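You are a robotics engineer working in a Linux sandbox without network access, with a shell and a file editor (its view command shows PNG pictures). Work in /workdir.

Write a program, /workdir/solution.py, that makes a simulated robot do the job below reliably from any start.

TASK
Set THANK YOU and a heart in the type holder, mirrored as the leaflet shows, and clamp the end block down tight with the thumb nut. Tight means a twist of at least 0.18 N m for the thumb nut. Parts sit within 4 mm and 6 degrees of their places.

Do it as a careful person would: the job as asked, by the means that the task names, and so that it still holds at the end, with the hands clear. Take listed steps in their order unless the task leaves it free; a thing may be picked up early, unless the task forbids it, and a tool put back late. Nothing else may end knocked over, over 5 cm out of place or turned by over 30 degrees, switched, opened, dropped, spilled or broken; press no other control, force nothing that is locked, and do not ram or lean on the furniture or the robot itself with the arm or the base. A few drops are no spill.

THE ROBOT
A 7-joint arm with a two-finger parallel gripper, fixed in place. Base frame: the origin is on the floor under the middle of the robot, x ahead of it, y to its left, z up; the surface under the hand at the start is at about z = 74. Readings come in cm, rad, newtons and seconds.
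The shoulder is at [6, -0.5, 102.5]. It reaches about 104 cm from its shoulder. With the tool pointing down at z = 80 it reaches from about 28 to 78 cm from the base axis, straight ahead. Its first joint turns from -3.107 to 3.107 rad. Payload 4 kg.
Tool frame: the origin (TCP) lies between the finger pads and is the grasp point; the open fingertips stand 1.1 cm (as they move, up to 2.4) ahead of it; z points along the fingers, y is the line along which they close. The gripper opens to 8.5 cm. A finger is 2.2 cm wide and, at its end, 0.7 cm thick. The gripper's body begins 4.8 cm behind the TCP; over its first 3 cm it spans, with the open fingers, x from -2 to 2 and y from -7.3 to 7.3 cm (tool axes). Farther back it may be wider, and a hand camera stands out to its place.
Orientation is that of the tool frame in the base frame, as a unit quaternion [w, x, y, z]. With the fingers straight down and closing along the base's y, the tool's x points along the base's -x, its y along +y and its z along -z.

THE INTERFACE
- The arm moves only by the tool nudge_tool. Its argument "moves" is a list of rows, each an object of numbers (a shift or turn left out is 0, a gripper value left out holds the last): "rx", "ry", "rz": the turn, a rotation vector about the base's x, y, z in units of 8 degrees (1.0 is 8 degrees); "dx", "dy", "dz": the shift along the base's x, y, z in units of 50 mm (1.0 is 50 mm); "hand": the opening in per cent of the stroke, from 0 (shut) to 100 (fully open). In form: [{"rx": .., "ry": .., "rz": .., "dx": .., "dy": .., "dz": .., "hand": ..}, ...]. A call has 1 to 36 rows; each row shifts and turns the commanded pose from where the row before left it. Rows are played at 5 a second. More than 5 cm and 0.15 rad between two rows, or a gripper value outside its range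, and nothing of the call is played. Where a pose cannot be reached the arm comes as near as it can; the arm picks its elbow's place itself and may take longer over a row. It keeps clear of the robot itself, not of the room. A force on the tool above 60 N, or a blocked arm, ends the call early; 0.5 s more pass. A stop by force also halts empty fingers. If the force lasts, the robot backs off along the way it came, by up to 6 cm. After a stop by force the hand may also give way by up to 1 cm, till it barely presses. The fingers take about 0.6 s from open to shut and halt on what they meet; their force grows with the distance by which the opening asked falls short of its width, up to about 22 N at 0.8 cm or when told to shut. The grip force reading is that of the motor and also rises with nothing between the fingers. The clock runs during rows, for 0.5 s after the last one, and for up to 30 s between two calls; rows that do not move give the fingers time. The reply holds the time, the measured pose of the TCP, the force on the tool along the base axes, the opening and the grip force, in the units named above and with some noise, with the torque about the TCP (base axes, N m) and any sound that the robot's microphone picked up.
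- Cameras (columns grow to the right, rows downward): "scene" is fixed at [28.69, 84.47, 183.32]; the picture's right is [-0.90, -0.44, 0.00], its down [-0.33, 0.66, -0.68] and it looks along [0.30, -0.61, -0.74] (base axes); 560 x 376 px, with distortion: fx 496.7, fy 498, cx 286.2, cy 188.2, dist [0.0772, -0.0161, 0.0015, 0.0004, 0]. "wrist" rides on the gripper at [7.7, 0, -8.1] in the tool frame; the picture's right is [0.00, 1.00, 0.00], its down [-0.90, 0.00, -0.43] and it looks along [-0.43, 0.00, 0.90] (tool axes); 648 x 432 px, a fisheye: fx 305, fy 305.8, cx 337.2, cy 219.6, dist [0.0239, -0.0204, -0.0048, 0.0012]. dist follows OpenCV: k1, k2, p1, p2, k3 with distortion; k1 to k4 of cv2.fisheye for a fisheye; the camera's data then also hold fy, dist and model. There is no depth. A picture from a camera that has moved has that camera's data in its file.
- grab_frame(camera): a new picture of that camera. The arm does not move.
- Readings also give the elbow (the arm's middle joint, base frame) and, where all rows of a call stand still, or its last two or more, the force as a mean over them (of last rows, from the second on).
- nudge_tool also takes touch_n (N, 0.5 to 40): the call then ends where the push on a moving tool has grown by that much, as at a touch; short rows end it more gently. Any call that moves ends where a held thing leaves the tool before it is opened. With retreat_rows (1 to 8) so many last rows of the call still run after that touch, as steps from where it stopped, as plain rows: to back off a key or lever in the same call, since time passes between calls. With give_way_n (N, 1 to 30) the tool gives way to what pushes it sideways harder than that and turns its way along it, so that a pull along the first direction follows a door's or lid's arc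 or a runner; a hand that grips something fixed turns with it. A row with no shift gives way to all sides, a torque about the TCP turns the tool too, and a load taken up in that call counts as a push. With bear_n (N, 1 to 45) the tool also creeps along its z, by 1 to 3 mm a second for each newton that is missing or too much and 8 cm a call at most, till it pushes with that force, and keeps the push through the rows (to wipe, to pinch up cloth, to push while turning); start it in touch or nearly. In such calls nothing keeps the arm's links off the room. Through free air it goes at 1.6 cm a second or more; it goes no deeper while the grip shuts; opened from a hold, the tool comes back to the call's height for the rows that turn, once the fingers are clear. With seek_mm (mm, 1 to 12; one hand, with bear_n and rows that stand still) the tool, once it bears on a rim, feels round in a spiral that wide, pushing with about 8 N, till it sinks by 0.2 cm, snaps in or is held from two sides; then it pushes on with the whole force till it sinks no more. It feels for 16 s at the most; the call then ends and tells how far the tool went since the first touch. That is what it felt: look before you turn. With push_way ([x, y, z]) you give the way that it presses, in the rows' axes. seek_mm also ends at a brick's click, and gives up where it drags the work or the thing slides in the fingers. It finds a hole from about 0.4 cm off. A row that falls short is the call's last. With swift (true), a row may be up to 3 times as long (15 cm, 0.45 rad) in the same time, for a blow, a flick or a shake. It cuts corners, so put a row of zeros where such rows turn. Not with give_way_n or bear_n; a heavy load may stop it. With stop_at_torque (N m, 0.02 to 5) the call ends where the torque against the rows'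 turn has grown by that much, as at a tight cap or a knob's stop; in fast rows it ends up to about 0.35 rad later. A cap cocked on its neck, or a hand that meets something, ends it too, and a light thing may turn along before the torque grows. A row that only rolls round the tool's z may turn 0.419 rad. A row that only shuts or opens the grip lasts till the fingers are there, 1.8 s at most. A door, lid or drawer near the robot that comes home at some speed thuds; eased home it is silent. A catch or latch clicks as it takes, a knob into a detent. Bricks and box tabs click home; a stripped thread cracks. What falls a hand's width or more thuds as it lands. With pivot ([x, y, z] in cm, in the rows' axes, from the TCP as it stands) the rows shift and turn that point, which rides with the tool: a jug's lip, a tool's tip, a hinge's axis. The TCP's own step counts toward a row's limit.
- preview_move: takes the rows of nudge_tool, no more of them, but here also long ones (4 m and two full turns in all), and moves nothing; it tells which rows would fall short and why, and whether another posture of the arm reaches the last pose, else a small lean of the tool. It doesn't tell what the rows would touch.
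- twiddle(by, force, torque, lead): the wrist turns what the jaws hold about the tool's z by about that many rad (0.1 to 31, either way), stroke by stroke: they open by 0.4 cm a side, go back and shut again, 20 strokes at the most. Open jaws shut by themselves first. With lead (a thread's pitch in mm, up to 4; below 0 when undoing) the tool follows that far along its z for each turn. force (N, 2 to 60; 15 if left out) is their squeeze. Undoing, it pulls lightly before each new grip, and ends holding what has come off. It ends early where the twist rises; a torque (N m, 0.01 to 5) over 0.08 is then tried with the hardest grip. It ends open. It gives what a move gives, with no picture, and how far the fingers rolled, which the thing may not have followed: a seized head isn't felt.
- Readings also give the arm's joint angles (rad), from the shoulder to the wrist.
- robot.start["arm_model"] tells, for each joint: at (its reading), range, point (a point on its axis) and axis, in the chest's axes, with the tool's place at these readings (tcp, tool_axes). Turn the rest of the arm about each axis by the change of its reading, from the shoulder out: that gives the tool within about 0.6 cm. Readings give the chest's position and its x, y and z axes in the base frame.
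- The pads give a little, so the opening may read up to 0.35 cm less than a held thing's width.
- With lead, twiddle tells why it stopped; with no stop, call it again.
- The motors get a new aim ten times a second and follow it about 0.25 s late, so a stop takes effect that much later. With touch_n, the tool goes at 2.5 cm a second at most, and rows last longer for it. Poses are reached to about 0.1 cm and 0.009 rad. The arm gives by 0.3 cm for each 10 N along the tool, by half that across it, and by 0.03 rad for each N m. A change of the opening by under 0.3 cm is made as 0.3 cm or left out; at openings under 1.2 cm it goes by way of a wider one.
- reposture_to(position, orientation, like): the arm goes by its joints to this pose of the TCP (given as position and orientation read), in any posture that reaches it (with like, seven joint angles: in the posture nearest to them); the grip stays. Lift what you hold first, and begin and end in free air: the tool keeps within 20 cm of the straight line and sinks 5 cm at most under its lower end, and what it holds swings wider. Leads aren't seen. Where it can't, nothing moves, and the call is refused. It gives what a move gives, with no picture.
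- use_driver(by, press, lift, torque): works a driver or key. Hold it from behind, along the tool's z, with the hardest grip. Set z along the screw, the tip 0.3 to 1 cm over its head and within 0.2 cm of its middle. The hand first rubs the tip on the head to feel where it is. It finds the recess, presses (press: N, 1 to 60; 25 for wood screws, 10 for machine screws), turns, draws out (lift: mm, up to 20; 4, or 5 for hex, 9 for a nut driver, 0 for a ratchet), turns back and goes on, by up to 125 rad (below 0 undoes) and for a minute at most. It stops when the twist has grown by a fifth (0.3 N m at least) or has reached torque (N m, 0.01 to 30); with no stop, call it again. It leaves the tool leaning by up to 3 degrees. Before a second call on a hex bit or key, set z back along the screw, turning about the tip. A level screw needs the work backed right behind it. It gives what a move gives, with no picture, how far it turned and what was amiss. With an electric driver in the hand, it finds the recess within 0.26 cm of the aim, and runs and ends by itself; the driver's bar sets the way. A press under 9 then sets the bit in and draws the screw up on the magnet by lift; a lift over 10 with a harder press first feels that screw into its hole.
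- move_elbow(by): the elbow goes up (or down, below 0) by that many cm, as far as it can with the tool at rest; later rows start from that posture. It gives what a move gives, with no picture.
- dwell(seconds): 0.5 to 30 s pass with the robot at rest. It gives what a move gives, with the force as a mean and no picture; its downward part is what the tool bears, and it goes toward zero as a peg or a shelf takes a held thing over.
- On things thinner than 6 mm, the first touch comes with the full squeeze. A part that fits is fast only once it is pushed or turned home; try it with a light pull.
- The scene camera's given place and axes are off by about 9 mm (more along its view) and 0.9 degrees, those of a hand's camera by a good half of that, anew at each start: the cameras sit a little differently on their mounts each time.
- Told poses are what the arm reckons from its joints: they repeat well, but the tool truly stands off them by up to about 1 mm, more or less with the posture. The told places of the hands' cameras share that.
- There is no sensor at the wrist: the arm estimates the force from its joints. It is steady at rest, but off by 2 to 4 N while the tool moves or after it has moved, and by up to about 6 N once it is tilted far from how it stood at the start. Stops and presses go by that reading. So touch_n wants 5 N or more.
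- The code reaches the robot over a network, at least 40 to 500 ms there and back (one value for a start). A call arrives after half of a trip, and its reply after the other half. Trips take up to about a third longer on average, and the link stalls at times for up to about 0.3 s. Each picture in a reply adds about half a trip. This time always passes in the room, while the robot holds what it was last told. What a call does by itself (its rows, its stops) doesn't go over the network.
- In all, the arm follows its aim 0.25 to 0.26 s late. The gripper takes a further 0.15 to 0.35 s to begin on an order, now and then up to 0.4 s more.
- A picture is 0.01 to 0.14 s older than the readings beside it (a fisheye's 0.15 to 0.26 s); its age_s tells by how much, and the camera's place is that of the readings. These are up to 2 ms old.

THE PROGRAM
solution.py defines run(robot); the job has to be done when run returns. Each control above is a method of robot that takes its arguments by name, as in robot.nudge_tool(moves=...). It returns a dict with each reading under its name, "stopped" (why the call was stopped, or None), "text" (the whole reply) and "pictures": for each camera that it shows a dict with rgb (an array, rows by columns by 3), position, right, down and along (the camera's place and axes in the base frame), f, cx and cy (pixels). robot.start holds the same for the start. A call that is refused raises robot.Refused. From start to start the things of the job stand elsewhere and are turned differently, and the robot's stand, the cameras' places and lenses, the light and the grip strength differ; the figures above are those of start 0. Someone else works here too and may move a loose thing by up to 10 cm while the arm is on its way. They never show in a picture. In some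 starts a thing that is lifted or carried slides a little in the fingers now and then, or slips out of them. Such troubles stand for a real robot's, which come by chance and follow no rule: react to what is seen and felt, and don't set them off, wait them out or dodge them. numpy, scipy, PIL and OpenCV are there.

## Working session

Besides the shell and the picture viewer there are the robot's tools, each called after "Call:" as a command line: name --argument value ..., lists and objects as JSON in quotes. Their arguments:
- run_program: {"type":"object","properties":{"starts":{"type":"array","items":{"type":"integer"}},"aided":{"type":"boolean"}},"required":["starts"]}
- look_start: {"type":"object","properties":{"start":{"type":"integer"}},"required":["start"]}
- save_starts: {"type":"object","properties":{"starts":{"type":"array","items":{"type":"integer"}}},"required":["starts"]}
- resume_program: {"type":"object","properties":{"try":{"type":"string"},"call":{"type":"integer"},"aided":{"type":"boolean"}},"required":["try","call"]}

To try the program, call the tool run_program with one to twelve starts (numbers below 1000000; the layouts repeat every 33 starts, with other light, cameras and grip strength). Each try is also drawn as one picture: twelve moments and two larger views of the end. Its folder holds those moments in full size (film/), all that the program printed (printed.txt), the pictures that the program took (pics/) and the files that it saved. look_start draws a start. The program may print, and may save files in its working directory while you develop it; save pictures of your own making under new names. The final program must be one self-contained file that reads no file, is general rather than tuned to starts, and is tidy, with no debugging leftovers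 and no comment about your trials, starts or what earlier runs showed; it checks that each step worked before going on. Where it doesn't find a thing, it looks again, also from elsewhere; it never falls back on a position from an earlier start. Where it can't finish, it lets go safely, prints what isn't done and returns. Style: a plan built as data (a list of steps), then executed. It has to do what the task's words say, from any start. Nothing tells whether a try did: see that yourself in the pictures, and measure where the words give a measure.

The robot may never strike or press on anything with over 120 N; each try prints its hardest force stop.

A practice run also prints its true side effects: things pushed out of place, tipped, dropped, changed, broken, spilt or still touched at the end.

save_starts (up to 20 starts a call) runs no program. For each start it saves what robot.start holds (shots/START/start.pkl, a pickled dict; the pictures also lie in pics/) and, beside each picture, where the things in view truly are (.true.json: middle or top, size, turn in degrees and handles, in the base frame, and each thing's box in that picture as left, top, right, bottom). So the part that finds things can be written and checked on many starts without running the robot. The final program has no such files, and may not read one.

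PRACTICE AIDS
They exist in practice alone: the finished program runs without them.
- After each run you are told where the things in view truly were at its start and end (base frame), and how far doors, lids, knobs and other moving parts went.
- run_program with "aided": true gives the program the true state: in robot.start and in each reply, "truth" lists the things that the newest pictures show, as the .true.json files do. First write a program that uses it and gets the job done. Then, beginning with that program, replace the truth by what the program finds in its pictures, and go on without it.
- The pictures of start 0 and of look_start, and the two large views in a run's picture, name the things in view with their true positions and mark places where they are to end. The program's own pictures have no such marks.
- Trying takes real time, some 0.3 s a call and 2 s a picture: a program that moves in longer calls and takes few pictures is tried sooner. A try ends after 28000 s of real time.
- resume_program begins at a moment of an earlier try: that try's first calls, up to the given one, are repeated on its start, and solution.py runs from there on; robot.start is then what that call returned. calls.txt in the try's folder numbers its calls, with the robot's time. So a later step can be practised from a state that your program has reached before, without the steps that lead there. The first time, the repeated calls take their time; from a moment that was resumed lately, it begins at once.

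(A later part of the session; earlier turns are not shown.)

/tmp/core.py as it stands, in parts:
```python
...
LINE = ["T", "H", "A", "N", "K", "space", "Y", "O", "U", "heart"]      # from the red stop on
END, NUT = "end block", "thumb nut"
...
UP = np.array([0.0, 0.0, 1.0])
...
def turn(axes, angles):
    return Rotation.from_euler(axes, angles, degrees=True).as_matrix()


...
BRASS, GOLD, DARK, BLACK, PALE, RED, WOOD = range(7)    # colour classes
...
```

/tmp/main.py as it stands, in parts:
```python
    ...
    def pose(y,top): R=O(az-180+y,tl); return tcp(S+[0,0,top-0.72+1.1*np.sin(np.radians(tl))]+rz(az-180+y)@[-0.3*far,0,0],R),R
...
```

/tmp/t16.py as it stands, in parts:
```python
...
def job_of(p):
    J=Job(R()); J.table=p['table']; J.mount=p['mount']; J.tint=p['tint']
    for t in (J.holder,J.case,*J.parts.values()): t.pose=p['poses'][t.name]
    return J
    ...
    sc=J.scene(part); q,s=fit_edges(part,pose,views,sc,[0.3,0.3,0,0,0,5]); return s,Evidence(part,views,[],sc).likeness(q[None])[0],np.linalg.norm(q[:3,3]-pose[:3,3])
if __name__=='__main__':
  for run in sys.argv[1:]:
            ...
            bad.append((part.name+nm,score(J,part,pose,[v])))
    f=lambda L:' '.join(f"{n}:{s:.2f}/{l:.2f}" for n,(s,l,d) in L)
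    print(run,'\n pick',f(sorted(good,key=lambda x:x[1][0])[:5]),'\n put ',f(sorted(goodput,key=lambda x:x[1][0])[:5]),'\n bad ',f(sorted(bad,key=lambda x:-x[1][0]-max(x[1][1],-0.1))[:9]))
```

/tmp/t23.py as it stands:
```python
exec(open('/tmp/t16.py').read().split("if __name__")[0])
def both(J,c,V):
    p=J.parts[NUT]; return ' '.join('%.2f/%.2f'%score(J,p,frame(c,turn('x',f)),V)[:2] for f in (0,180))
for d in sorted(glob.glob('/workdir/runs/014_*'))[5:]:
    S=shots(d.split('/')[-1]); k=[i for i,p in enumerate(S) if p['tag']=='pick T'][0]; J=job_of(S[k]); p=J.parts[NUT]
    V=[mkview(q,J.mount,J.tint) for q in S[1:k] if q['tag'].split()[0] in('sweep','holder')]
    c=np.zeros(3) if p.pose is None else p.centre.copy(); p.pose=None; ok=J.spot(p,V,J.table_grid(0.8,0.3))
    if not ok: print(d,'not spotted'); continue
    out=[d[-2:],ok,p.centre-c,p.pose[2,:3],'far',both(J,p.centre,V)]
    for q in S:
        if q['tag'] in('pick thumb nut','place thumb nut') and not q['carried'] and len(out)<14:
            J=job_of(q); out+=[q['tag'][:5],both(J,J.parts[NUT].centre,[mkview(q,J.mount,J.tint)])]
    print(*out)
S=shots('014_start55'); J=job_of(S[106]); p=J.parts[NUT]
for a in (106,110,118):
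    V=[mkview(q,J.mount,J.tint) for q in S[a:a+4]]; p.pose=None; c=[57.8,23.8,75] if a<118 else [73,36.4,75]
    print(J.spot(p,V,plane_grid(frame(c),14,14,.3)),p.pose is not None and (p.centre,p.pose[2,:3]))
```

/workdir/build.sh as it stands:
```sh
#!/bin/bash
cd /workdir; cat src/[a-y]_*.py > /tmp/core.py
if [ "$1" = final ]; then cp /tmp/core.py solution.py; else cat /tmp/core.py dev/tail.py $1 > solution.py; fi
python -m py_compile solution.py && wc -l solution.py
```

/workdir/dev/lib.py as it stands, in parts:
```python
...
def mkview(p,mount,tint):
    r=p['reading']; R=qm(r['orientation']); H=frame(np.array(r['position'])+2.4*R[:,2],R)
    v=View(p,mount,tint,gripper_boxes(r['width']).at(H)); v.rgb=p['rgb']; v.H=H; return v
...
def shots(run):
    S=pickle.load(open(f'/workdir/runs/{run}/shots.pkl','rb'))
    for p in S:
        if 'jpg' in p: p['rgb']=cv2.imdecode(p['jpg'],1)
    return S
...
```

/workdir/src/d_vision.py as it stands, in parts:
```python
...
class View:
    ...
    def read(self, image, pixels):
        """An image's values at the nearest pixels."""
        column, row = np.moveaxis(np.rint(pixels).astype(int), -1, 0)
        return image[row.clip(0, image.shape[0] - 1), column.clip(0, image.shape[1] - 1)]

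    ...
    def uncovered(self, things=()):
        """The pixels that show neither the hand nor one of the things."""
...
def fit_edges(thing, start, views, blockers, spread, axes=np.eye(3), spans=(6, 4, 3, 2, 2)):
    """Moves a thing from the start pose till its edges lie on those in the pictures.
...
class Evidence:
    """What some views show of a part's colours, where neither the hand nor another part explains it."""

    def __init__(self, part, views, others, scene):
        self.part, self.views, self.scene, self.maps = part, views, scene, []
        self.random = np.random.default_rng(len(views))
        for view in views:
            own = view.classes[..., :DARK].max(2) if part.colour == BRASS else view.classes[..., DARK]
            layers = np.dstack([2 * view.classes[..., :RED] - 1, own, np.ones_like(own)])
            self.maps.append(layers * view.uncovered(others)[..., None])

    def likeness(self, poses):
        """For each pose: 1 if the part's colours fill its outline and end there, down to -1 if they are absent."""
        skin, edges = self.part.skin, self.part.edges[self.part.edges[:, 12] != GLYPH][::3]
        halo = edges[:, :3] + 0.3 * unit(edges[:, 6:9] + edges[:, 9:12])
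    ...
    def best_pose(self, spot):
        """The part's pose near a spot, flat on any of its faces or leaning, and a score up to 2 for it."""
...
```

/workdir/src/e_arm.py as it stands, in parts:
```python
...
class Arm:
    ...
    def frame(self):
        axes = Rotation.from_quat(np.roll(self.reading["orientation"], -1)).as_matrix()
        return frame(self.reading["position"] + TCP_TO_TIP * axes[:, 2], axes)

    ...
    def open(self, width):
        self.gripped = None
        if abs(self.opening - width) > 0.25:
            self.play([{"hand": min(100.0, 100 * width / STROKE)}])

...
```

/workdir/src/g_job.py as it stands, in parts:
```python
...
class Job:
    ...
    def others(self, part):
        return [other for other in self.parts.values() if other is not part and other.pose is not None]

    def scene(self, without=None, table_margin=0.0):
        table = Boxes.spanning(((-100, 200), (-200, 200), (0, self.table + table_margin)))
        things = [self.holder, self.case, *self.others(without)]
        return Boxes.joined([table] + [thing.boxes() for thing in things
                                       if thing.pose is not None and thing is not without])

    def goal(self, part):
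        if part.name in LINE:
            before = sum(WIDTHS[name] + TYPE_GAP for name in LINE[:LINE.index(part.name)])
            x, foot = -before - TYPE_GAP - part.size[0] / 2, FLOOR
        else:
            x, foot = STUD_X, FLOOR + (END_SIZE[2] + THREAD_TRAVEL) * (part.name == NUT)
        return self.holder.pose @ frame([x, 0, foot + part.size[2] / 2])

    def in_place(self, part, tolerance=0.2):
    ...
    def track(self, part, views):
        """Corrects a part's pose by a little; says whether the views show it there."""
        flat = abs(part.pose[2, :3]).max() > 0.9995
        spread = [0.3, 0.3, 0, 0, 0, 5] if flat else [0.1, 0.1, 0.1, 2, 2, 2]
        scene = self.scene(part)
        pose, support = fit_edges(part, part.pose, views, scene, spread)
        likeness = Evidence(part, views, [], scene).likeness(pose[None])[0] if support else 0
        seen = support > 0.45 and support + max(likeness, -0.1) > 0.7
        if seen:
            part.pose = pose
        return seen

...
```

```bash
cd /workdir && sed -i "s/and len(out)<14:/and len(out)<14 and q['poses'][NUT] is not None:/" /tmp/t23.py && python /tmp/t23.py
```

```text
50 True [84.15 43.26 74.58] [-0.  0.  1.] far 0.79/0.28 0.52/0.01 pick  0.93/0.80 0.49/-0.13 place 0.63/-0.10 0.41/-1.18 place 0.74/-0.11 0.65/0.03 place 0.78/0.37 0.56/-0.61
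51 True [-0.02  0.    0.  ] [0. 0. 1.] far 0.81/0.64 0.36/0.05 pick  0.84/0.92 0.48/0.07 place 0.72/0.57 0.33/-0.22
55 True [-0.    0.01  0.1 ] [0. 0. 1.] far 0.86/0.49 0.40/0.09 pick  0.81/0.85 0.39/0.18 pick  0.57/0.28 0.86/0.93 place 0.62/-0.32 0.81/0.02 place 0.40/-0.52 0.82/-0.17
58 True [-0.02 -0.    0.  ] [0. 0. 1.] far 0.89/0.38 0.44/0.09 pick  0.83/0.72 0.42/-0.23 place 0.63/0.49 0.34/-0.37
63 True [ 0. -0.  0.] [0. 0. 1.] far 0.83/0.82 0.35/0.00 pick  0.80/0.79 0.39/-0.07 place 0.72/0.38 0.36/-0.55
67 True [ 0.01 -0.01  0.  ] [0. 0. 1.] far 0.89/0.55 0.39/0.09 pick  0.81/0.71 0.41/-0.23 place 0.71/0.49 0.32/-0.43
68 True [-0.03 -0.02  0.  ] [0. 0. 1.] far 0.83/0.41 0.56/-0.05
True (array([57.84, 23.85, 74.83]), array([ 0., -0., -1.]))
True (array([57.82, 23.86, 74.83]), array([ 0., -0., -1.]))
False False
```

```bash
cd /workdir && python - <<'EOF'
def sub(path, old, new):
    s=open(path).read()
    assert s.count(old)==1, (path, old, s.count(old))
    open(path,'w').write(s.replace(old,new))
p='src/d_vision.py'
sub(p,'''    """What some views show of a part's colours, where neither the hand nor another part explains it."""

    def __init__(self, part, views, others, scene):''','''    """What some views show of a part's colours, where neither the hand nor another part explains it.

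    A part whose place is about known may stand in front of the others.
    """

    def __init__(self, part, views, others, scene, in_front=False):''')
sub(p,'''            layers = np.dstack([2 * view.classes[..., :RED] - 1, own, np.ones_like(own)])
            self.maps.append(layers * view.uncovered(others)[..., None])
''','''            free = view.uncovered(others)
            shown = view.uncovered() if in_front else free
            self.maps.append(np.dstack([(2 * view.classes[..., :RED] - 1) * shown[..., None], own * free, shown]))
''')
EOF
cat > /tmp/t24.py <<'EOF'
exec(open('/tmp/t16.py').read().split("if __name__")[0])
def score(J,part,pose,views):
    sc=J.scene(part); q,s=fit_edges(part,pose,views,sc,[0.3,0.3,0,0,0,5]); return s,Evidence(part,views,J.others(part),sc,True).likeness(q[None])[0],np.linalg.norm(q[:3,3]-pose[:3,3])
order=LINE+[END,NUT]; good=[]; bad=[]
for run in sys.argv[1:]:
    S=shots(run); last=''
    for i,p in enumerate(S):
        tag=p['tag'].split(' ',1); prev,last=last,p['tag']
        if tag[0] not in('pick','place','check') or p['carried']: continue
        J=job_of(p)
        if J.parts[NUT].pose is not None and J.parts[NUT].pose[2,2]<-0.9: J.parts[NUT].pose=J.parts[NUT].pose@frame(axes=turn('x',180))
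        v=mkview(p,p['mount'],p['tint'])
        if tag[0]=='check':
            if [q['tag'] for q in S[i-2:i+1]]==[p['tag']]*3 and S[i-3]['tag']!=p['tag']:
                V=[mkview(q,p['mount'],p['tint']) for q in S[i-2:i+1]]
                good+=[(run[-2:]+'c'+n[:3],score(J,J.parts[n],J.parts[n].pose,V)) for n in order if J.in_place(J.parts[n],0.4)]
            continue
        part=J.parts[tag[1]]
        if part.pose is None or (tag[0]=='place' and not prev.startswith('put')): continue
        good.append((run[-2:]+tag[0][1]+part.name[:3],score(J,part,part.pose,[v])))
        if tag[0]=='place' and part.name!=NUT and J.in_place(part):
            nx=J.parts[order[order.index(part.name)+1]]; bad.append((run[-2:]+nx.name[:3],score(J,nx,J.goal(nx),[v])))
        if tag[0]=='place' and part.name==NUT: bad.append((run[-2:]+'low',score(J,part,frame(-0.6*UP)@part.pose,[v])))
f=lambda L:' '.join(f"{n}:{s:.2f}/{l:.2f}" for n,(s,l,d) in L)
print(len(good),f(sorted(good,key=lambda x:x[1][0]+x[1][1])[:36])); print(len(bad),f(sorted(bad,key=lambda x:-x[1][0]-x[1][1])[:24]))
EOF
python /tmp/t24.py 013_start20 013_start3 014_start{41,42,44,46,47,50,51,58,63,67}
```

```text
572 63lend:0.62/0.26 20cT:0.71/0.21 20cT:0.74/0.24 50cT:0.79/0.20 47lend:0.74/0.26 41cH:0.80/0.22 51cT:0.72/0.30 46cT:0.76/0.27 47cT:0.78/0.26 20cY:0.50/0.53 51cT:0.77/0.27 50cH:0.78/0.26 46cT:0.78/0.26 20cH:0.65/0.40 51cH:0.72/0.33 51cU:0.53/0.53 41cT:0.87/0.19 41cT:0.85/0.22 63cT:0.78/0.29 63cT:0.75/0.32 41lend:0.81/0.27 42cT:0.77/0.31 50cT:0.87/0.22 51cA:0.61/0.48 51cY:0.56/0.53 20cU:0.57/0.52 50lthu:0.61/0.49 47cH:0.74/0.36 44cU:0.65/0.45 58cT:0.78/0.32 67lend:0.88/0.22 51lend:0.76/0.35 41cH:0.77/0.34 50lend:0.75/0.36 51chea:0.57/0.55 44cH:0.75/0.37
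147 47low:0.75/1.00 42low:0.73/0.99 46low:0.71/0.99 58low:0.69/0.92 44low:0.59/0.97 51low:0.59/0.96 63low:0.59/0.90 41low:0.79/0.68 t3low:0.63/0.83 67low:0.49/0.82 20low:0.63/0.55 50low:0.57/0.48 42thu:0.38/0.55 t3thu:0.37/0.54 44thu:0.38/0.49 63thu:0.35/0.50 20thu:0.34/0.49 46thu:0.32/0.48 67thu:0.31/0.44 51thu:0.26/0.45 41thu:0.25/0.45 63spa:0.60/0.06 46spa:0.57/0.08 47spa:0.60/0.04
```

```bash
cd /workdir && python - <<'EOF'
def sub(path, old, new):
    s=open(path).read()
    assert s.count(old)==1, (path, old, s.count(old))
    open(path,'w').write(s.replace(old,new))
p='src/g_job.py'
sub(p,'''        likeness = Evidence(part, views, [], scene).likeness(pose[None])[0] if support else 0
        seen = support > 0.45 and support + max(likeness, -0.1) > 0.7
''','''        evidence = Evidence(part, views, self.others(part), scene, in_front=True)
        seen = support > 0.45 and support + evidence.likeness(pose[None])[0] > 0.8
''')
EOF
cat > /tmp/t25.py <<'EOF'
exec(open('/tmp/t16.py').read().split("if __name__")[0])
def tr(S,idx,k):
    J=job_of(S[k]); p=J.parts[NUT]; V=[mkview(S[i],J.mount,J.tint) for i in idx]
    s,q=Evidence(p,V,J.others(p),J.scene(p),True).best_pose(J.goal(p)[:3,3]); print([S[i]['tag'] for i in idx][:1],len(idx),round(s,2),q[:3,3]-J.goal(p)[:3,3],q[2,:3])
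S=shots('014_start55'); tr(S,range(118,122),118)
S=shots('014_start50'); I=[i for i,p in enumerate(S) if p['tag']=='search thumb nut'][-4:]; tr(S,I,I[0])
for r in (41,42,47,51):
    S=shots(f'014_start{r}'); I=[i for i,p in enumerate(S) if p['tag'].startswith('check')][3:]; tr(S,I,I[0])
    I=[i for i,p in enumerate(S) if p['tag']=='place end block'][-1:]; tr(S,I,I[0])
EOF
python /tmp/t25.py
```

```text
['search thumb nut'] 4 1.4 [ 0.06 -0.06 -0.6 ] [-0.  0. -1.]
['search thumb nut'] 4 1.76 [-0.02 -0.08 -0.07] [0. 0. 1.]
["check ['T', 'H', 'A', 'N', 'K', 'space', 'Y', 'O', 'U', 'heart', 'end block', 'thumb nut']"] 3 1.43 [ 0.35  0.08 -0.09] [ 0.  1. -0.]
['place end block'] 1 1.45 [ 0.31  0.39 -0.09] [ 1.  0. -0.]
["check ['T', 'H', 'A', 'N', 'K', 'space', 'Y', 'O', 'U', 'heart', 'end block', 'thumb nut']"] 3 1.25 [ 0.02 -0.01 -0.6 ] [0. 0. 1.]
['place end block'] 1 1.55 [-0.33 -0.26 -0.09] [-0. -1. -0.]
["check ['T', 'H', 'A', 'N', 'K', 'space', 'Y', 'O', 'U', 'heart', 'end block', 'thumb nut']"] 3 1.45 [ 1.05  0.16 -0.09] [1. 0. 0.]
['place end block'] 1 1.36 [ 0.26  0.64 -0.09] [ 0. -1. -0.]
["check ['T', 'H', 'A', 'N', 'K', 'space', 'Y', 'O', 'U', 'heart', 'end block', 'thumb nut']"] 7 1.27 [-0.15 -0.02 -0.6 ] [0. 0. 1.]
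['place end block'] 1 1.39 [ 0.31  1.13 -0.09] [-0. -1.  0.]
```

```bash
cd /workdir && ./build.sh && python /tmp/t22.py 3 12 n | cut -c1-100
```

```text
1524 solution.py
thumb (180, 0) [64. 19.] | t60>-30 c32 | t60>-30 c4 1s
thumb (0, 0) [73. -3.] | t8>7 c1 1s
thumb (0, 90) [79.  7.] | t-30>60 c18 | t0>0 c0 1s
thumb (-90, 0) [71.  8.] | t0>-0 c26 | t60>-30 c3 0s
thumb (180, 0) [53. 32.] | t60>-30 c32 | t60>-30 c3 1s
thumb (0, 0) [55. 30.] | t0>0 c0 1s
thumb (0, 90) [70.  8.] | t0>-0 c26 | t60>-30 c4 0s
thumb (180, 0) [72.  3.] | t-30>60 c36 | t60>-30 c3 1s
thumb (-90, 0) [71. 39.] | t22>22 c27 | t60>-30 c3 0s
thumb (180, 0) [73. 43.] | t60>-30 c32 | t60>-30 c4 1s
thumb (-90, 0) [63. 19.] | t7>7 c29 | t60>-30 c4 1s
thumb (0, 0) [60. 24.] | t0>0 c0 1s
```

Call:
run_program --starts '[68,55,50,51,54,57,61,64,65,70]' --aided true

```text
start 68: the program ran to its end; ended at 722 s after 413 calls; force stops 0; side effects: none; picture: runs/015_start68/film.png
truly, at the start (base frame, cm): letter t block middle [73.6, -18.1, 75.7], turned -103.0 degrees; letter h block middle [65.8, -11.6, 75.7], turned -103.0 degrees; letter a block middle [72.3, -3.6, 75.7], turned -103.0 degrees; letter n block middle [67.9, -2.6, 75.7], turned -103.0 degrees; letter k block middle [75.6, -9.2, 75.7], turned -103.0 degrees; blank space block middle [69.2, -17.1, 75.4], turned -103.0 degrees; letter y block middle [66.9, -7.1, 75.7], turned -103.0 degrees; letter o block middle [76.7, -4.7, 75.7], turned -103.0 degrees; letter u block middle [70.2, -12.6, 75.7], turned -103.0 degrees; heart type block middle [72.5, -22.6, 75.7], turned -103.0 degrees; end block middle [82.5, 12.7, 74.8], turned 165.0 degrees; thumb nut middle [83.9, 39.6, 74.8], turned 47.0 degrees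; type holder middle [73.0, 17.2, 76.0], turned -90.0 degrees
truly, at the end (base frame, cm): letter t block middle [73.0, 7.7, 76.4], turned -90.0 degrees; letter h block middle [73.0, 9.3, 76.4], turned -90.0 degrees; letter a block middle [73.0, 11.2, 76.4], turned -90.0 degrees; letter n block middle [73.0, 13.1, 76.4], turned -90.0 degrees; letter k block middle [73.0, 14.9, 76.4], turned -90.0 degrees; blank space block middle [73.0, 16.3, 76.1], turned -90.0 degrees; letter y block middle [73.0, 17.7, 76.4], turned -90.0 degrees; letter o block middle [73.0, 19.5, 76.4], turned -90.0 degrees; letter u block middle [73.0, 21.4, 76.4], turned -90.0 degrees; heart type block middle [73.0, 23.4, 76.4], turned -90.0 degrees; end block middle [73.0, 26.4, 76.0], turned -90.0 degrees; thumb nut middle [73.0, 26.4, 77.6], turned 59.0 degrees; type holder middle [73.0, 17.2, 76.0], turned -90.0 degrees; leaflet middle [100.0, 10.9, 87.3], turned -84.0 degrees; letter v block middle [71.3, -8.1, 75.7], turned -103.0 degrees; type case middle [70.2, -12.6, 74.4], turned -103.0 degrees
The line is set and the thumb nut is tight.

start 55: the program ran to its end; ended at 1606 s after 1351 calls; force stops 0; side effects: none; picture: runs/015_start55/film.png
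truly, at the start (base frame, cm): letter t block middle [69.1, -7.7, 75.7], turned -69.0 degrees; letter h block middle [59.0, -6.6, 75.7], turned -69.0 degrees; letter a block middle [60.0, 3.6, 75.7], turned -69.0 degrees; letter n block middle [55.8, 2.0, 75.7], turned -69.0 degrees; letter k block middle [65.8, 0.9, 75.7], turned -69.0 degrees; blank space block middle [64.9, -9.3, 75.4], turned -69.0 degrees; letter y block middle [57.4, -2.3, 75.7], turned -69.0 degrees; letter o block middle [64.2, 5.2, 75.7], turned -69.0 degrees; letter u block middle [63.2, -5.0, 75.7], turned -69.0 degrees; heart type block middle [70.7, -12.0, 75.7], turned -69.0 degrees; end block middle [62.2, 36.8, 74.8], turned -94.0 degrees; thumb nut middle [64.7, 28.5, 74.8], turned -107.0 degrees; type holder middle [73.0, 27.2, 76.0], turned -90.0 degrees
truly, at the end (base frame, cm): letter t block middle [73.0, 17.7, 76.4], turned -91.0 degrees; letter h block middle [73.1, 19.3, 76.4], turned -91.0 degrees; letter a block middle [73.1, 21.2, 76.4], turned -91.0 degrees; letter n block middle [73.1, 23.1, 76.4], turned -91.0 degrees; letter k block middle [73.1, 24.8, 76.4], turned -91.0 degrees; blank space block middle [73.2, 26.2, 76.1], turned -91.0 degrees; letter y block middle [73.2, 27.6, 76.4], turned -91.0 degrees; letter o block middle [73.2, 29.4, 76.4], turned -91.0 degrees; letter u block middle [73.2, 31.3, 76.4], turned -91.0 degrees; heart type block middle [73.3, 33.3, 76.4], turned -91.0 degrees; end block middle [73.3, 36.3, 76.0], turned -91.0 degrees; thumb nut middle [73.3, 36.3, 77.6], turned -132.0 degrees; type holder middle [73.1, 27.2, 76.0], turned -91.0 degrees; leaflet middle [92.6, 40.7, 87.3], turned -86.0 degrees; letter v block middle [61.6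, -0.7, 75.7], turned -69.0 degrees; letter e block middle [67.5, -3.4, 75.7], turned -69.0 degrees
Stopped: the end block isn't in its place.
Not done: check the finished holder

start 50: the program ran to its end; ended at 798 s after 462 calls; force stops 0; side effects: none; picture: runs/015_start50/film.png
truly, at the start (base frame, cm): letter t block middle [75.3, -19.6, 75.7], turned -112.0 degrees; letter h block middle [68.6, -12.0, 75.7], turned -112.0 degrees; letter a block middle [76.2, -5.1, 75.7], turned -112.0 degrees; letter n block middle [72.0, -3.5, 75.7], turned -112.0 degrees; letter k block middle [78.7, -11.1, 75.7], turned -112.0 degrees; blank space block middle [71.1, -17.9, 75.4], turned -112.0 degrees; letter y block middle [70.3, -7.7, 75.7], turned -112.0 degrees; letter o block middle [80.4, -6.8, 75.7], turned -112.0 degrees; letter u block middle [72.8, -13.7, 75.7], turned -112.0 degrees; heart type block middle [73.5, -23.9, 75.7], turned -112.0 degrees; end block middle [79.4, 37.3, 74.8], turned -54.0 degrees; thumb nut middle [84.2, 43.2, 74.8], turned 134.0 degrees; type holder middle [73.0, 17.2, 76.0], turned -90.0 degrees
truly, at the end (base frame, cm): letter t block middle [73.0, 7.7, 76.4], turned -90.0 degrees; letter h block middle [73.0, 9.4, 76.4], turned -90.0 degrees; letter a block middle [73.0, 11.2, 76.4], turned -90.0 degrees; letter n block middle [73.0, 13.1, 76.4], turned -90.0 degrees; letter k block middle [73.0, 14.9, 76.4], turned -90.0 degrees; blank space block middle [72.9, 16.3, 76.1], turned -90.0 degrees; letter y block middle [73.0, 17.7, 76.4], turned -90.0 degrees; letter o block middle [72.9, 19.5, 76.4], turned -90.0 degrees; letter u block middle [73.0, 21.4, 76.4], turned -89.0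 degrees; heart type block middle [72.9, 23.5, 76.4], turned -90.0 degrees; end block middle [72.9, 26.4, 76.0], turned -90.0 degrees; thumb nut middle [72.9, 26.4, 77.6], turned 115.0 degrees; type holder middle [73.0, 17.2, 76.0], turned -90.0 degrees; leaflet middle [100.8, 11.9, 87.3], turned -81.0 degrees; letter v block middle [74.5, -9.4, 75.7], turned -112.0 degrees; type case middle [72.8, -13.7, 74.4], turned -112.0 degrees
The line is set and the thumb nut is tight.

start 51: the program ran to its end; ended at 1126 s after 843 calls; force stops 0; side effects: none; picture: runs/015_start51/film.png
truly, at the start (base frame, cm): letter t block middle [67.8, -21.9, 75.7], turned -122.0 degrees; letter h block middle [62.6, -13.2, 75.7], turned -122.0 degrees; letter a block middle [71.2, -7.7, 75.7], turned -122.0 degrees; letter n block middle [67.4, -5.4, 75.7], turned -122.0 degrees; letter k block middle [72.6, -14.0, 75.7], turned -122.0 degrees; blank space block middle [64.0, -19.5, 75.4], turned -122.0 degrees; letter y block middle [65.0, -9.3, 75.7], turned -122.0 degrees; letter o block middle [75.0, -10.1, 75.7], turned -122.0 degrees; letter u block middle [66.4, -15.6, 75.7], turned -122.0 degrees; heart type block middle [65.4, -25.8, 75.7], turned -122.0 degrees; end block middle [78.6, 34.4, 74.8], turned -21.0 degrees; thumb nut middle [63.7, 15.8, 74.8], turned 56.0 degrees; letter l block middle [61.6, -23.4, 75.7], turned -122.0 degrees
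truly, at the end (base frame, cm): letter t block middle [73.0, 7.8, 76.4], turned -90.0 degrees; letter h block middle [73.0, 9.4, 76.4], turned -90.0 degrees; letter a block middle [72.9, 11.3, 76.4], turned -90.0 degrees; letter n block middle [73.0, 13.2, 76.4], turned -90.0 degrees; letter k block middle [73.0, 14.9, 76.4], turned -90.0 degrees; blank space block middle [72.9, 16.3, 76.1], turned -90.0 degrees; letter y block middle [72.9, 17.7, 76.4], turned -90.0 degrees; letter o block middle [72.9, 19.5, 76.4], turned -90.0 degrees; letter u block middle [72.9, 21.5, 76.4], turned -89.0 degrees; heart type block middle [72.9, 23.5, 76.4], turned -90.0 degrees; end block middle [72.9, 26.3, 76.0], turned 90.0 degrees; thumb nut middle [72.9, 26.4, 77.6], turned 23.0 degrees; type holder middle [72.9, 17.3, 76.0], turned -90.0 degrees; leaflet middle [100.5, 17.1, 87.3], turned -87.0 degrees; letter v block middle [68.8, -11.7, 75.7], turned -122.0 degrees; type case middle [66.4, -15.6, 74.4], turned -122.0 degrees
The line is set and the thumb nut is tight.

start 54: the program ran to its end; ended at 785 s after 408 calls; force stops 0; side effects: none; picture: runs/015_start54/film.png
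truly, at the start (base frame, cm): letter t block middle [72.2, -16.5, 75.7], turned -55.0 degrees; letter h block middle [62.2, -17.9, 75.7], turned -55.0 degrees; letter a block middle [60.7, -7.7, 75.7], turned -55.0 degrees; letter n block middle [57.0, -10.3, 75.7], turned -55.0 degrees; letter k block middle [67.0, -8.9, 75.7], turned -55.0 degrees; blank space block middle [68.5, -19.1, 75.4], turned -55.0 degrees; letter y block middle [59.6, -14.1, 75.7], turned -55.0 degrees; letter o block middle [64.4, -5.2, 75.7], turned -55.0 degrees; letter u block middle [65.9, -15.3, 75.7], turned -55.0 degrees; heart type block middle [74.9, -20.3, 75.7], turned -55.0 degrees; end block middle [80.5, 9.2, 74.8], turned -32.0 degrees; thumb nut middle [81.5, 16.5, 74.8], turned 67.0 degrees; letter v block middle [63.3, -11.5, 75.7], turned -55.0 degrees; letter l block middle [71.2, -22.8, 75.7], turned -55.0 degrees; type case middle [65.9, -15.3, 74.4], turned -55.0 degrees; letter e block middle [69.6, -12.7, 75.7], turned -55.0 degrees
truly, at the end (base frame, cm): letter t block middle [73.0, 7.7, 76.4], turned -89.0 degrees; letter h block middle [73.0, 9.4, 76.4], turned -89.0 degrees; letter a block middle [73.0, 11.2, 76.4], turned -89.0 degrees; letter n block middle [72.9, 13.1, 76.4], turned -89.0 degrees; letter k block middle [73.0, 14.9, 76.4], turned -89.0 degrees; blank space block middle [73.0, 16.4, 76.1], turned -90.0 degrees; letter y block middle [73.0, 17.7, 76.4], turned -90.0 degrees; letter o block middle [73.0, 19.5, 76.4], turned -90.0 degrees; letter u block middle [73.0, 21.4, 76.4], turned -90.0 degrees; heart type block middle [73.0, 23.4, 76.4], turned -90.0 degrees; end block middle [72.9, 26.5, 76.0], turned 91.0 degrees; thumb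 nut middle [72.9, 26.4, 77.6], turned 64.0 degrees; type holder middle [73.0, 17.2, 76.0], turned -90.0 degrees; leaflet middle [103.2, 11.9, 87.3], turned -93.0 degrees; letter v block middle [63.3, -11.5, 75.7], turned -55.0 degrees; letter e block middle [69.6, -12.7, 75.7], turned -55.0 degrees
The line is set and the thumb nut is tight.

start 57: the program ran to its end; ended at 765 s after 395 calls; force stops 0; side effects: none; picture: runs/015_start57/film.png
truly, at the start (base frame, cm): letter t block middle [69.5, -14.7, 75.7], turned -90.0 degrees; letter h block middle [60.4, -10.1, 75.7], turned -90.0 degrees; letter a block middle [64.9, -0.9, 75.7], turned -90.0 degrees; letter n block middle [60.4, -0.9, 75.7], turned -90.0 degrees; letter k block middle [69.4, -5.5, 75.7], turned -90.0 degrees; blank space block middle [65.0, -14.7, 75.4], turned -90.0 degrees; letter y block middle [60.4, -5.5, 75.7], turned -90.0 degrees; letter o block middle [69.4, -0.9, 75.7], turned -90.0 degrees; letter u block middle [64.9, -10.1, 75.7], turned -90.0 degrees; heart type block middle [69.5, -19.3, 75.7], turned -90.0 degrees; end block middle [47.2, 35.9, 74.8], turned 6.0 degrees; thumb nut middle [75.9, 25.1, 74.8], turned 115.0 degrees; letter l block middle [65.0, -19.3, 75.7], turned -90.0 degrees
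truly, at the end (base frame, cm): letter t block middle [68.0, 12.7, 76.4], turned -90.0 degrees; letter h block middle [68.0, 14.4, 76.4], turned -90.0 degrees; letter a block middle [68.0, 16.3, 76.4], turned -90.0 degrees; letter n block middle [68.0, 18.2, 76.4], turned -90.0 degrees; letter k block middle [68.0, 19.9, 76.4], turned -90.0 degrees; blank space block middle [68.0, 21.3, 76.1], turned -90.0 degrees; letter y block middle [68.0, 22.7, 76.4], turned -90.0 degrees; letter o block middle [68.0, 24.5, 76.4], turned -90.0 degrees; letter u block middle [68.0, 26.4, 76.4], turned -90.0 degrees; heart type block middle [67.9, 28.5, 76.4], turned -90.0 degrees; end block middle [68.0, 31.4, 76.0], turned 90.0 degrees; thumb nut middle [68.0, 31.4, 77.6], turned 114.0 degrees; type holder middle [68.0, 22.2, 76.0], turned -90.0 degrees; leaflet middle [95.2, 27.5, 87.3], turned -91.0 degrees; letter v block middle [64.9, -5.5, 75.7], turned -90.0 degrees; letter e block middle [69.4, -10.1, 75.7], turned -90.0 degrees
The line is set and the thumb nut is tight.

start 61: the program ran to its end; ended at 730 s after 360 calls; force stops 0; side effects: none; picture: runs/015_start61/film.png
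truly, at the start (base frame, cm): letter t block middle [67.1, -6.4, 75.7], turned -91.0 degrees; letter h block middle [58.2, -1.6, 75.7], turned -91.0 degrees; letter a block middle [63.0, 7.5, 75.7], turned -91.0 degrees; letter n block middle [58.5, 7.6, 75.7], turned -91.0 degrees; letter k block middle [67.3, 2.8, 75.7], turned -91.0 degrees; blank space block middle [62.6, -6.3, 75.4], turned -91.0 degrees; letter y block middle [58.3, 3.0, 75.7], turned -91.0 degrees; letter o block middle [67.5, 7.4, 75.7], turned -91.0 degrees; letter u block middle [62.7, -1.7, 75.7], turned -91.0 degrees; heart type block middle [67.0, -11.0, 75.7], turned -91.0 degrees; end block middle [53.8, 36.9, 74.8], turned 37.0 degrees; thumb nut middle [71.2, 35.2, 74.8], turned -146.0 degrees; letter l block middle [62.5, -10.9, 75.7], turned -91.0 degrees; type case middle [62.7, -1.7, 74.4], turned -91.0 degrees; letter v block middle [62.8, 2.9, 75.7], turned -91.0 degrees; letter e block middle [67.2, -1.8, 75.7], turned -91.0 degrees
truly, at the end (base frame, cm): letter t block middle [63.0, 17.7, 76.4], turned -90.0 degrees; letter h block middle [63.0, 19.4, 76.4], turned -90.0 degrees; letter a block middle [63.0, 21.2, 76.4], turned -90.0 degrees; letter n block middle [63.0, 23.1, 76.4], turned -90.0 degrees; letter k block middle [63.0, 24.9, 76.4], turned -90.0 degrees; blank space block middle [62.9, 26.3, 76.1], turned -90.0 degrees; letter y block middle [63.0, 27.7, 76.4], turned -90.0 degrees; letter o block middle [63.0, 29.5, 76.4], turned -90.0 degrees; letter u block middle [63.0, 31.4, 76.4], turned -90.0 degrees; heart type block middle [63.0, 33.5, 76.4], turned -90.0 degrees; end block middle [62.9, 36.4, 76.0], turned 89.0 degrees; thumb nut middle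 [62.9, 36.4, 77.6], turned -154.0 degrees; type holder middle [63.0, 27.2, 76.0], turned -90.0 degrees; leaflet middle [88.9, 16.4, 87.3], turned -84.0 degrees; letter v block middle [62.9, 2.9, 75.7], turned -91.0 degrees; letter e block middle [67.2, -1.8, 75.7], turned -91.0 degrees
The line is set and the thumb nut is tight.

start 64: the program ran to its end; ended at 1201 s after 573 calls; force stops 0; side effects: none; picture: runs/015_start64/film.png
truly, at the start (base frame, cm): letter t block middle [60.6, -6.5, 75.7], turned -62.0 degrees; letter h block middle [50.5, -6.6, 75.7], turned -62.0 degrees; letter a block middle [50.1, 3.6, 75.7], turned -62.0 degrees; letter n block middle [46.2, 1.5, 75.7], turned -62.0 degrees; letter k block middle [56.3, 1.7, 75.7], turned -62.0 degrees; blank space block middle [56.6, -8.6, 75.4], turned -62.0 degrees; letter y block middle [48.3, -2.6, 75.7], turned -62.0 degrees; letter o block middle [54.1, 5.7, 75.7], turned -62.0 degrees; letter u block middle [54.4, -4.5, 75.7], turned -62.0 degrees; heart type block middle [62.7, -10.5, 75.7], turned -62.0 degrees; end block middle [53.3, 31.5, 74.8], turned 155.0 degrees; thumb nut middle [65.1, 47.9, 74.8], turned 140.0 degrees; letter v block middle [52.3, -0.5, 75.7], turned -62.0 degrees; letter e block middle [58.4, -2.4, 75.7], turned -62.0 degrees; type case middle [54.4, -4.5, 74.4], turned -62.0 degrees; letter l block middle [58.7, -12.7, 75.7], turned -62.0 degrees
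truly, at the end (base frame, cm): letter t block middle [63.0, 17.7, 76.4], turned -90.0 degrees; letter h block middle [63.0, 19.4, 76.4], turned -90.0 degrees; letter a block middle [63.0, 21.2, 76.4], turned -90.0 degrees; letter n block middle [63.0, 23.1, 76.4], turned -90.0 degrees; letter k block middle [63.0, 24.9, 76.4], turned -91.0 degrees; blank space block middle [63.0, 26.3, 76.1], turned -90.0 degrees; letter y block middle [63.0, 27.7, 76.4], turned -90.0 degrees; letter o block middle [63.0, 29.6, 76.4], turned -90.0 degrees; letter u block middle [63.0, 31.4, 76.4], turned -90.0 degrees; heart type block middle [63.0, 33.5, 76.4], turned -90.0 degrees; end block middle [63.0, 36.4, 76.0], turned 90.0 degrees; thumb nut middle [63.0, 36.4, 77.6], turned 134.0 degrees; type holder middle [63.0, 27.2, 76.0], turned -90.0 degrees; leaflet middle [83.2, 39.6, 87.3], turned -82.0 degrees; letter v block middle [52.3, -0.4, 75.7], turned -62.0 degrees; letter e block middle [58.4, -2.4, 75.7], turned -62.0 degrees
The line is set and the thumb nut is tight.

start 65: the program ran to its end; ended at 873 s after 536 calls; force stops 0; side effects: none; picture: runs/015_start65/film.png
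truly, at the start (base frame, cm): letter t block middle [72.2, -16.2, 75.7], turned -91.0 degrees; letter h block middle [63.3, -11.4, 75.7], turned -91.0 degrees; letter a block middle [68.0, -2.3, 75.7], turned -91.0 degrees; letter n block middle [63.5, -2.2, 75.7], turned -91.0 degrees; letter k block middle [72.4, -7.0, 75.7], turned -91.0 degrees; blank space block middle [67.7, -16.1, 75.4], turned -91.0 degrees; letter y block middle [63.4, -6.8, 75.7], turned -91.0 degrees; letter o block middle [72.5, -2.4, 75.7], turned -91.0 degrees; letter u block middle [67.8, -11.5, 75.7], turned -91.0 degrees; heart type block middle [72.1, -20.8, 75.7], turned -91.0 degrees; end block middle [74.3, 24.9, 74.8], turned 43.0 degrees; thumb nut middle [51.7, 9.9, 74.8], turned -37.0 degrees; letter v block middle [67.9, -6.9, 75.7], turned -91.0 degrees; type case middle [67.8, -11.5, 74.4], turned -91.0 degrees; type holder middle [63.0, 17.2, 76.0], turned -90.0 degrees; letter e block middle [72.3, -11.6, 75.7], turned -91.0 degrees
truly, at the end (base frame, cm): letter t block middle [63.0, 7.7, 76.4], turned -90.0 degrees; letter h block middle [63.0, 9.4, 76.4], turned -90.0 degrees; letter a block middle [63.0, 11.2, 76.4], turned -90.0 degrees; letter n block middle [63.0, 13.1, 76.4], turned -90.0 degrees; letter k block middle [63.0, 14.9, 76.4], turned -90.0 degrees; blank space block middle [63.0, 16.3, 76.1], turned -90.0 degrees; letter y block middle [63.0, 17.6, 76.4], turned -90.0 degrees; letter o block middle [63.0, 19.5, 76.4], turned -90.0 degrees; letter u block middle [62.9, 21.4, 76.4], turned -90.0 degrees; heart type block middle [62.9, 23.4, 76.4], turned -90.0 degrees; end block middle [63.0, 26.5, 76.0], turned 90.0 degrees; thumb nut middle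 [62.9, 26.4, 77.6], turned -52.0 degrees; type holder middle [63.0, 17.2, 76.0], turned -90.0 degrees; leaflet middle [89.2, 16.9, 87.3], turned -91.0 degrees; letter v block middle [67.9, -6.9, 75.7], turned -91.0 degrees; type case middle [67.8, -11.5, 74.4], turned -91.0 degrees
The line is set and the thumb nut is tight.

start 70: the program ran to its end; ended at 710 s after 391 calls; force stops 0; side effects: none; picture: runs/015_start70/film.png
truly, at the start (base frame, cm): letter t block middle [69.1, -15.0, 75.7], turned -70.0 degrees; letter h block middle [59.0, -13.8, 75.7], turned -70.0 degrees; letter a block middle [60.1, -3.6, 75.7], turned -70.0 degrees; letter n block middle [55.9, -5.1, 75.7], turned -70.0 degrees; letter k block middle [65.9, -6.4, 75.7], turned -70.0 degrees; blank space block middle [64.8, -16.5, 75.4], turned -70.0 degrees; letter y block middle [57.5, -9.4, 75.7], turned -70.0 degrees; letter o block middle [64.4, -2.0, 75.7], turned -70.0 degrees; letter u block middle [63.3, -12.2, 75.7], turned -70.0 degrees; heart type block middle [70.6, -19.3, 75.7], turned -70.0 degrees; end block middle [79.3, 11.9, 74.8], turned -53.0 degrees; thumb nut middle [56.6, 39.3, 74.8], turned -116.0 degrees; letter v block middle [61.7, -7.9, 75.7], turned -70.0 degrees; type case middle [63.3, -12.2, 74.4], turned -70.0 degrees; letter e block middle [67.5, -10.7, 75.7], turned -70.0 degrees; letter l block middle [66.4, -20.9, 75.7], turned -70.0 degrees
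truly, at the end (base frame, cm): letter t block middle [63.0, 7.7, 76.4], turned -90.0 degrees; letter h block middle [63.0, 9.3, 76.4], turned -90.0 degrees; letter a block middle [63.0, 11.2, 76.4], turned -90.0 degrees; letter n block middle [63.0, 13.1, 76.4], turned -90.0 degrees; letter k block middle [63.0, 14.8, 76.4], turned -90.0 degrees; blank space block middle [63.0, 16.2, 76.1], turned -90.0 degrees; letter y block middle [63.0, 17.6, 76.4], turned -90.0 degrees; letter o block middle [63.0, 19.4, 76.4], turned -90.0 degrees; letter u block middle [63.0, 21.3, 76.4], turned -90.0 degrees; heart type block middle [63.0, 23.3, 76.4], turned -90.0 degrees; end block middle [63.0, 26.3, 76.0], turned -90.0 degrees; thumb nut middle [63.0, 26.4, 77.6], turned -148.0 degrees; type holder middle [63.0, 17.2, 76.0], turned -90.0 degrees; leaflet middle [93.5, 15.5, 87.3], turned -92.0 degrees; letter v block middle [61.7, -7.9, 75.7], turned -70.0 degrees; letter e block middle [67.5, -10.7, 75.7], turned -70.0 degrees
The line is set and the thumb nut is tight.
```

```bash
cd /workdir; for r in 55 51 64 65 68 50 54 57 61 70; do echo -n "== $r: "; awk '/PLACE/{p=$3} /choose/{c[p]++} /  holder/{n[p]++} END{for(k in n) if(n[k]>1||c[k]>1) printf "%s %d/%d  ",k,c[k],n[k]; print ""}' runs/015_start$r/log.txt; grep -E "PLACE|RAISE|strain|track .* False|STOP.*(left|rose|exce|block)" runs/015_start$r/log.txt | awk '/PLACE/{p=$3" c"$(NF-4); next} {print p": "$0}' | sed -E 's/TRUE/T/; s/up\[[^]]*\]//; s/ +/ /g; s/thumb c[0-9]+: \[[0-9]+\] strain//' | grep -v "held thing" | cut -c1-140 | head -$([ $r = 55 ] && echo 30 || echo 9); done
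```

```text
== 55: U 1/3  
 [ 0.16 0.07 -0.09 -0. ] turned 2145 T [73.2, 36.3, 77.6] y-74.0 t0
 [ 0. -0.04 -0.11 0.02] turned 2201 T [73.2, 36.3, 77.6] y-110.0 t0
 [ 0.12 0.08 -0.03 0.07] turned 2240 T [73.2, 36.3, 77.6] y-110.0 t0
 [0.14 0. 0.2 0.2 0.11 0.03 0.19 0.26 0.25 0.12 0.16 0.24] turned 2305 T [73.2, 36.3, 77.6] y-117.0 t0
 [0.09 0.02 0.04 0.08] turned 2354 T [73.2, 36.3, 77.6] y-118.0 t0
 [0.06 0.14 0.05 0.05] turned 2369 T [73.2, 36.3, 77.6] y-118.0 t0
 [ 0.15 0.03 -0.14 0.02] turned 2441 T [73.3, 36.3, 77.6] y-119.0 t0
 [ 0.18 0.1 0.15 0.06 -0.04] turned 2460 T [73.3, 36.3, 77.6] y-119.0 t0
 [0.15 0.19 0.12 0.22 0.09 0.01 0.13 0.27 0.35 0.2 0.26 0.18] turned 2499 T [73.3, 36.3, 77.6] y-121.0 t0
 [0.22 0.11 0.17 0.07 0.08 0.07 0.03] turned 2523 T [73.3, 36.3, 77.6] y-121.0 t0
 [ 0.13 0.26 0.15 0.04 0.02 -0.06] turned 2545 T [73.3, 36.3, 77.6] y-121.0 t0
 [ 0.1 0.12 0.2 0.03 0.13 0.06 -0.02] turned 2572 T [73.3, 36.3, 77.6] y-122.0 t0
 [ 0.3 0.23 0.09 0.23 0.01 0.09 -0.03] turned 2596 T [73.3, 36.3, 77.6] y-122.0 t0
 [0.24 0.19 0.27 0.09 0.1 0.01 0.03] turned 2620 T [73.3, 36.3, 77.6] y-123.0 t0
 [ 0.27 0.12 0.11 0.12 0.09 0.07 -0. ] turned 2647 T [73.3, 36.3, 77.6] y-123.0 t0
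 [ 0.19 0.21 0.14 0.17 0.08 0.06 -0.02] turned 2672 T [73.3, 36.3, 77.6] y-124.0 t0
 [ 0.17 0.11 0.08 0.12 0.11 0.1 0.06 -0.14] turned 2699 T [73.3, 36.3, 77.6] y-124.0 t0
 [ 0.14 0.07 0.15 0.1 0.14 -0.02 -0.08] turned 2724 T [73.3, 36.3, 77.6] y-125.0 t0
 [0.19 0.29 0.1 0.28 0.12 0.19 0.09 0. 0.11 0.16 0.2 0.35] turned 2765 T [73.3, 36.3, 77.6] y-126.0 t0
 [ 0.21 0.23 0.24 0.19 0.11 0.09 0.09 0.11 -0.04] turned 2798 T [73.3, 36.3, 77.6] y-126.0 t0
 [ 0.21 0.14 0.05 0.11 0.07 0.15 -0.07] turned 2827 T [73.3, 36.3, 77.6] y-127.0 t0
 [ 0.32 0.17 0.2 0.1 0.12 0.15 0.04 -0.02] turned 2859 T [73.3, 36.3, 77.6] y-127.0 t0
 [0.38 0.28 0.22 0.32 0.06 0.04 0.1 0.03] turned 2891 T [73.3, 36.3, 77.6] y-128.0 t0
 [0.34 0.33 0.21 0.24 0.17 0.12 0.13 0.06 0.13 0.06 0.26 0.24] turned 2936 T [73.3, 36.3, 77.6] y-129.0 t0
 [ 0.28 0.26 0.27 0.33 0.13 0.23 0.18 0.22 0.12 -0.01 0.16 0.26] turned 2989 T [73.3, 36.3, 77.6] y-130.0 t0
 [ 0.24 0.23 0.21 0.18 0.27 0.17 0.05 0.2 0.08 -0.01 0.04 0.23] turned 3037 T [73.3, 36.3, 77.6] y-131.0 t0
 [ 0.2 0.17 0.2 0.11 0.3 0.04 0.08 0.11 -0.13] turned 3075 T [73.3, 36.3, 77.6] y-131.0 t0
 [ 0.48 0.37 0.22 0.03 0.14 0.28 0.23 0.11 0.02 -0.07] turned 3128 T [73.3, 36.3, 77.6] y-132.0 t0
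thumb c228: [1603] RAISE Failed the end block isn't in its place in check
== 51: 
 [-0.01 0.05 0.12 0. ] turned 402 T [73.0, 26.4, 78.1] y18.0 t0
 [ 0.02 0.02 -0.03 0.04] turned 2144 T [72.9, 26.4, 77.6] y70.0 t0
 [-0.14 0.11 0.29 0.27 0.37 0.2 0.3 0.16 0.11 0.08 0.2 0.15] turned 2214 T [72.9, 26.4, 77.6] y30.0 t0
 [ 0.01 -0.07 -0.02 0.18] turned 2229 T [72.9, 26.4, 77.6] y30.0 t0
 [ 0.1 -0.05 0.05 0.18] turned 2245 T [72.9, 26.4, 77.6] y29.0 t0
 [ 0.01 -0.13 -0.12 0.1 ] turned 2299 T [72.9, 26.4, 77.6] y29.0 t0
 [ 0.09 -0.05 -0.1 0.03] turned 2316 T [72.9, 26.4, 77.6] y29.0 t0
 [0.16 0.04 0.1 0.24 0.27 0.32 0.3 0.23 0.3 0.19 0.09 0.1 ] turned 2356 T [72.9, 26.4, 77.6] y28.0 t0
 [ 0.12 -0.12 -0.02 0.29] turned 2374 T [72.9, 26.4, 77.6] y27.0 t0
== 64: space 2/1  
space c117: [303] RAISE Missed a part left the fingers in put
 [-0.13 -0.12 0.02 -0.03] turned 1145 T [63.0, 36.4, 77.9] y99.0 t0
 [ 0.08 0.02 -0.07 0. ] turned 1164 T [63.0, 36.4, 77.9] y79.0 t0
 [ 0. -0.13 0.02 -0.02] turned 1390 T [63.0, 36.4, 77.8] y-144.0 t0
 [0.18 0.25 0.35 0.42 0.2 0.36 0.21 0.1 0.37 0.27 0.3 0.22] turned 2219 T [63.0, 36.4, 77.6] y138.0 t0
 [ 0.39 0.32 0.18 0.24 0.36 -0.1 0.03 0.32 0.42 0.21 0.29 0.32] turned 2266 T [63.0, 36.4, 77.6] y136.0 t0
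 [0.22 0.22 0.31 0.15 0.15 0.25 0.05 0.29 0.34 0.38 0.29 0.41] turned 2311 T [63.0, 36.4, 77.6] y134.0 t0
== 65: end 1/2  O 2/1  
O c152: [289] RAISE Missed a part left the fingers in put
 [ 0.01 -0.12 -0.04 0. ] turned 1548 T [63.0, 26.4, 77.8] y-137.0 t0
 [ 0.03 -0.08 -0.08 -0.09] turned 1998 T [63.0, 26.4, 77.6] y131.0 t0
 [0.03 0.14 0.17 0.24 0.26 0.38 0.35 0.27 0.17 0.24 0.14 0.12] turned 2199 T [62.9, 26.4, 77.6] y-47.0 t0
 [ 0.27 0.09 -0. -0.01 -0.01] turned 2217 T [62.9, 26.4, 77.6] y-48.0 t0
 [ 0.06 0.18 0.21 0.04 0.02 -0.01] turned 2240 T [62.9, 26.4, 77.6] y-49.0 t0
 [0.26 0.24 0.23 0.31 0.24 0.06 0.14 0.27 0.51 0.33 0.3 ] turned 2280 T [62.9, 26.4, 77.6] y-52.0 t0
== 68: 
 [0.11 0.22 0.37 0.35 0.39 0.45] turned 2186 T [73.0, 26.4, 77.6] y59.0 t0
== 50: end 2/2  thumb 1/2  
 [ 0.18 -0.07 0.16 -0.01] turned 2179 T [72.9, 26.4, 77.6] y127.0 t0
 [-0.12 0.12 0.31 0.52 0.39 0.22] turned 2210 T [72.9, 26.4, 77.6] y115.0 t0
== 54: 
 [0.17 0.25 0.32 0.34 0.31 0.41] turned 2208 T [72.9, 26.4, 77.6] y64.0 t0
== 57: end 1/2  
 [-0.07 0.07 -0.07 -0.18] turned 1973 T [68.0, 31.4, 77.6] y-34.0 t0
 [0.09 0.37 0.45 0.32 0.32] turned 2438 T [68.0, 31.4, 77.6] y114.0 t0
== 61: end 1/2  
 [0.23 0.14 0.05 0.05 0.17 0.32 0.28 0.38 0.49] turned 2200 T [62.9, 36.4, 77.6] y-154.0 t0
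== 70: thumb 1/5  
end c209: [406] track end block False sup 0.49 lk 0.15 [63.12 26.27 76.01] y-89.9 T [63.0, 26.3, 76.0] y-90.0 t0
 [0.29 0.41 0.31 0.14 0.3 0.29 0.46 0.65] turned 2190 T [63.0, 26.4, 77.6] y-148.0 t0
```

```bash
cd /workdir && ls runs/015_start55; sed -n '420,424p' runs/015_start55/calls.txt | cut -c1-220; for r in 014_start{42,50,67,41,46,51,58,63,44,47} 015_start{55,51,64,65,68,50,54,57,61,70}; do python - $r <<'EOF'
import re,sys
L=open(f'/workdir/runs/{sys.argv[1]}/log.txt').read()
a=L[:L.index('TIGHTEN')]; y0=float(re.findall(r'track thumb nut .* TRUE \[.*\] y(\S+)',a)[-1]); z0=re.findall(r'track thumb nut .* TRUE \[.*, (.*)\] y',a)[-1]
ys=[float(y) for y in re.findall(r'strain .* turned 2[1-9]\d\d TRUE \[.*\] y(\S+)',L)]
print(sys.argv[1],z0,re.findall(r'lean \d+ \d+',L)[0],[round((y0-y+180)%360-180) for y in ys[:7]],round((y0-ys[-1]+180)%360-180))
EOF
done; grep -E "TIGHTEN|stroke|  holder" runs/015_start55/log.txt | tail -n +12 | head -12 | cut -c1-120
```

```text
calls.txt
film
film.png
log.txt
pics
printed.txt
shots.pkl
solution.py
420 709.7 s nudge_tool
421 711.0 s nudge_tool
422 712.2 s nudge_tool
423 713.5 s nudge_tool
424 714.5 s nudge_tool
014_start42 78.2 lean 2 45 [21] 21
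014_start50 78.2 lean 2 45 [25] 25
014_start67 78.2 lean 12 30 [10, 20] 20
014_start41 78.2 lean 2 45 [21] 21
014_start46 78.2 lean 6 30 [5, 22] 22
014_start51 78.2 lean 2 45 [15, 15, 16, 17, 18, 19, 20] 27
014_start58 78.2 lean 8 30 [23] 23
014_start63 78.2 lean 6 30 [19, 28] 28
014_start44 78.2 lean 0 75 [25] 25
014_start47 78.2 lean 0 75 [19] 19
015_start55 78.2 lean 10 30 [-27, 9, 9, 16, 17, 17, 18] 29
015_start51 78.2 lean 2 45 [-11, 29, 29, 30, 30, 30, 31] 36
015_start64 78.2 lean 0 75 [21, 23, 25] 25
015_start65 78.2 lean 0 75 [21, 22, 23, 26] 26
015_start68 78.2 lean 2 45 [25] 25
015_start50 78.2 lean 2 45 [8, 20] 20
015_start54 78.2 lean 2 45 [18] 18
015_start57 78.2 lean 0 75 [17] 17
015_start61 78.2 lean 0 75 [20] 20
015_start70 78.2 lean 0 75 [24] 24
[371]   holder [72.91 27.22 74.03] 0.84
[403]   holder [72.96 27.22 74.03] 0.82
[427]   holder [72.91 27.25 74.03] 0.92
[433] TIGHTEN call 241
[444]   stroke True lean 10 30 turned 60 TRUE [73.0, 36.4, 78.2] y-161.0 t0
[454]   stroke True lean 10 30 turned 120 TRUE [73.0, 36.4, 78.2] y140.0 t0
[516]   stroke False lean 10 30 turned 498 TRUE [73.0, 36.4, 78.1] y124.0 t0
[616]   stroke False lean 10 30 turned 1110 TRUE [73.1, 36.4, 77.9] y-122.0 t0
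[640]   stroke False lean 10 30 turned 1240 TRUE [73.1, 36.3, 77.9] y108.0 t0
[667]   stroke False lean 10 30 turned 1421 TRUE [73.1, 36.3, 77.8] y-72.0 t0
[712]   stroke False lean 10 30 turned 1676 TRUE [73.1, 36.3, 77.7] y33.0 t0
[748]   stroke False lean 10 30 turned 1879 TRUE [73.2, 36.3, 77.7] y-171.0 t0
```

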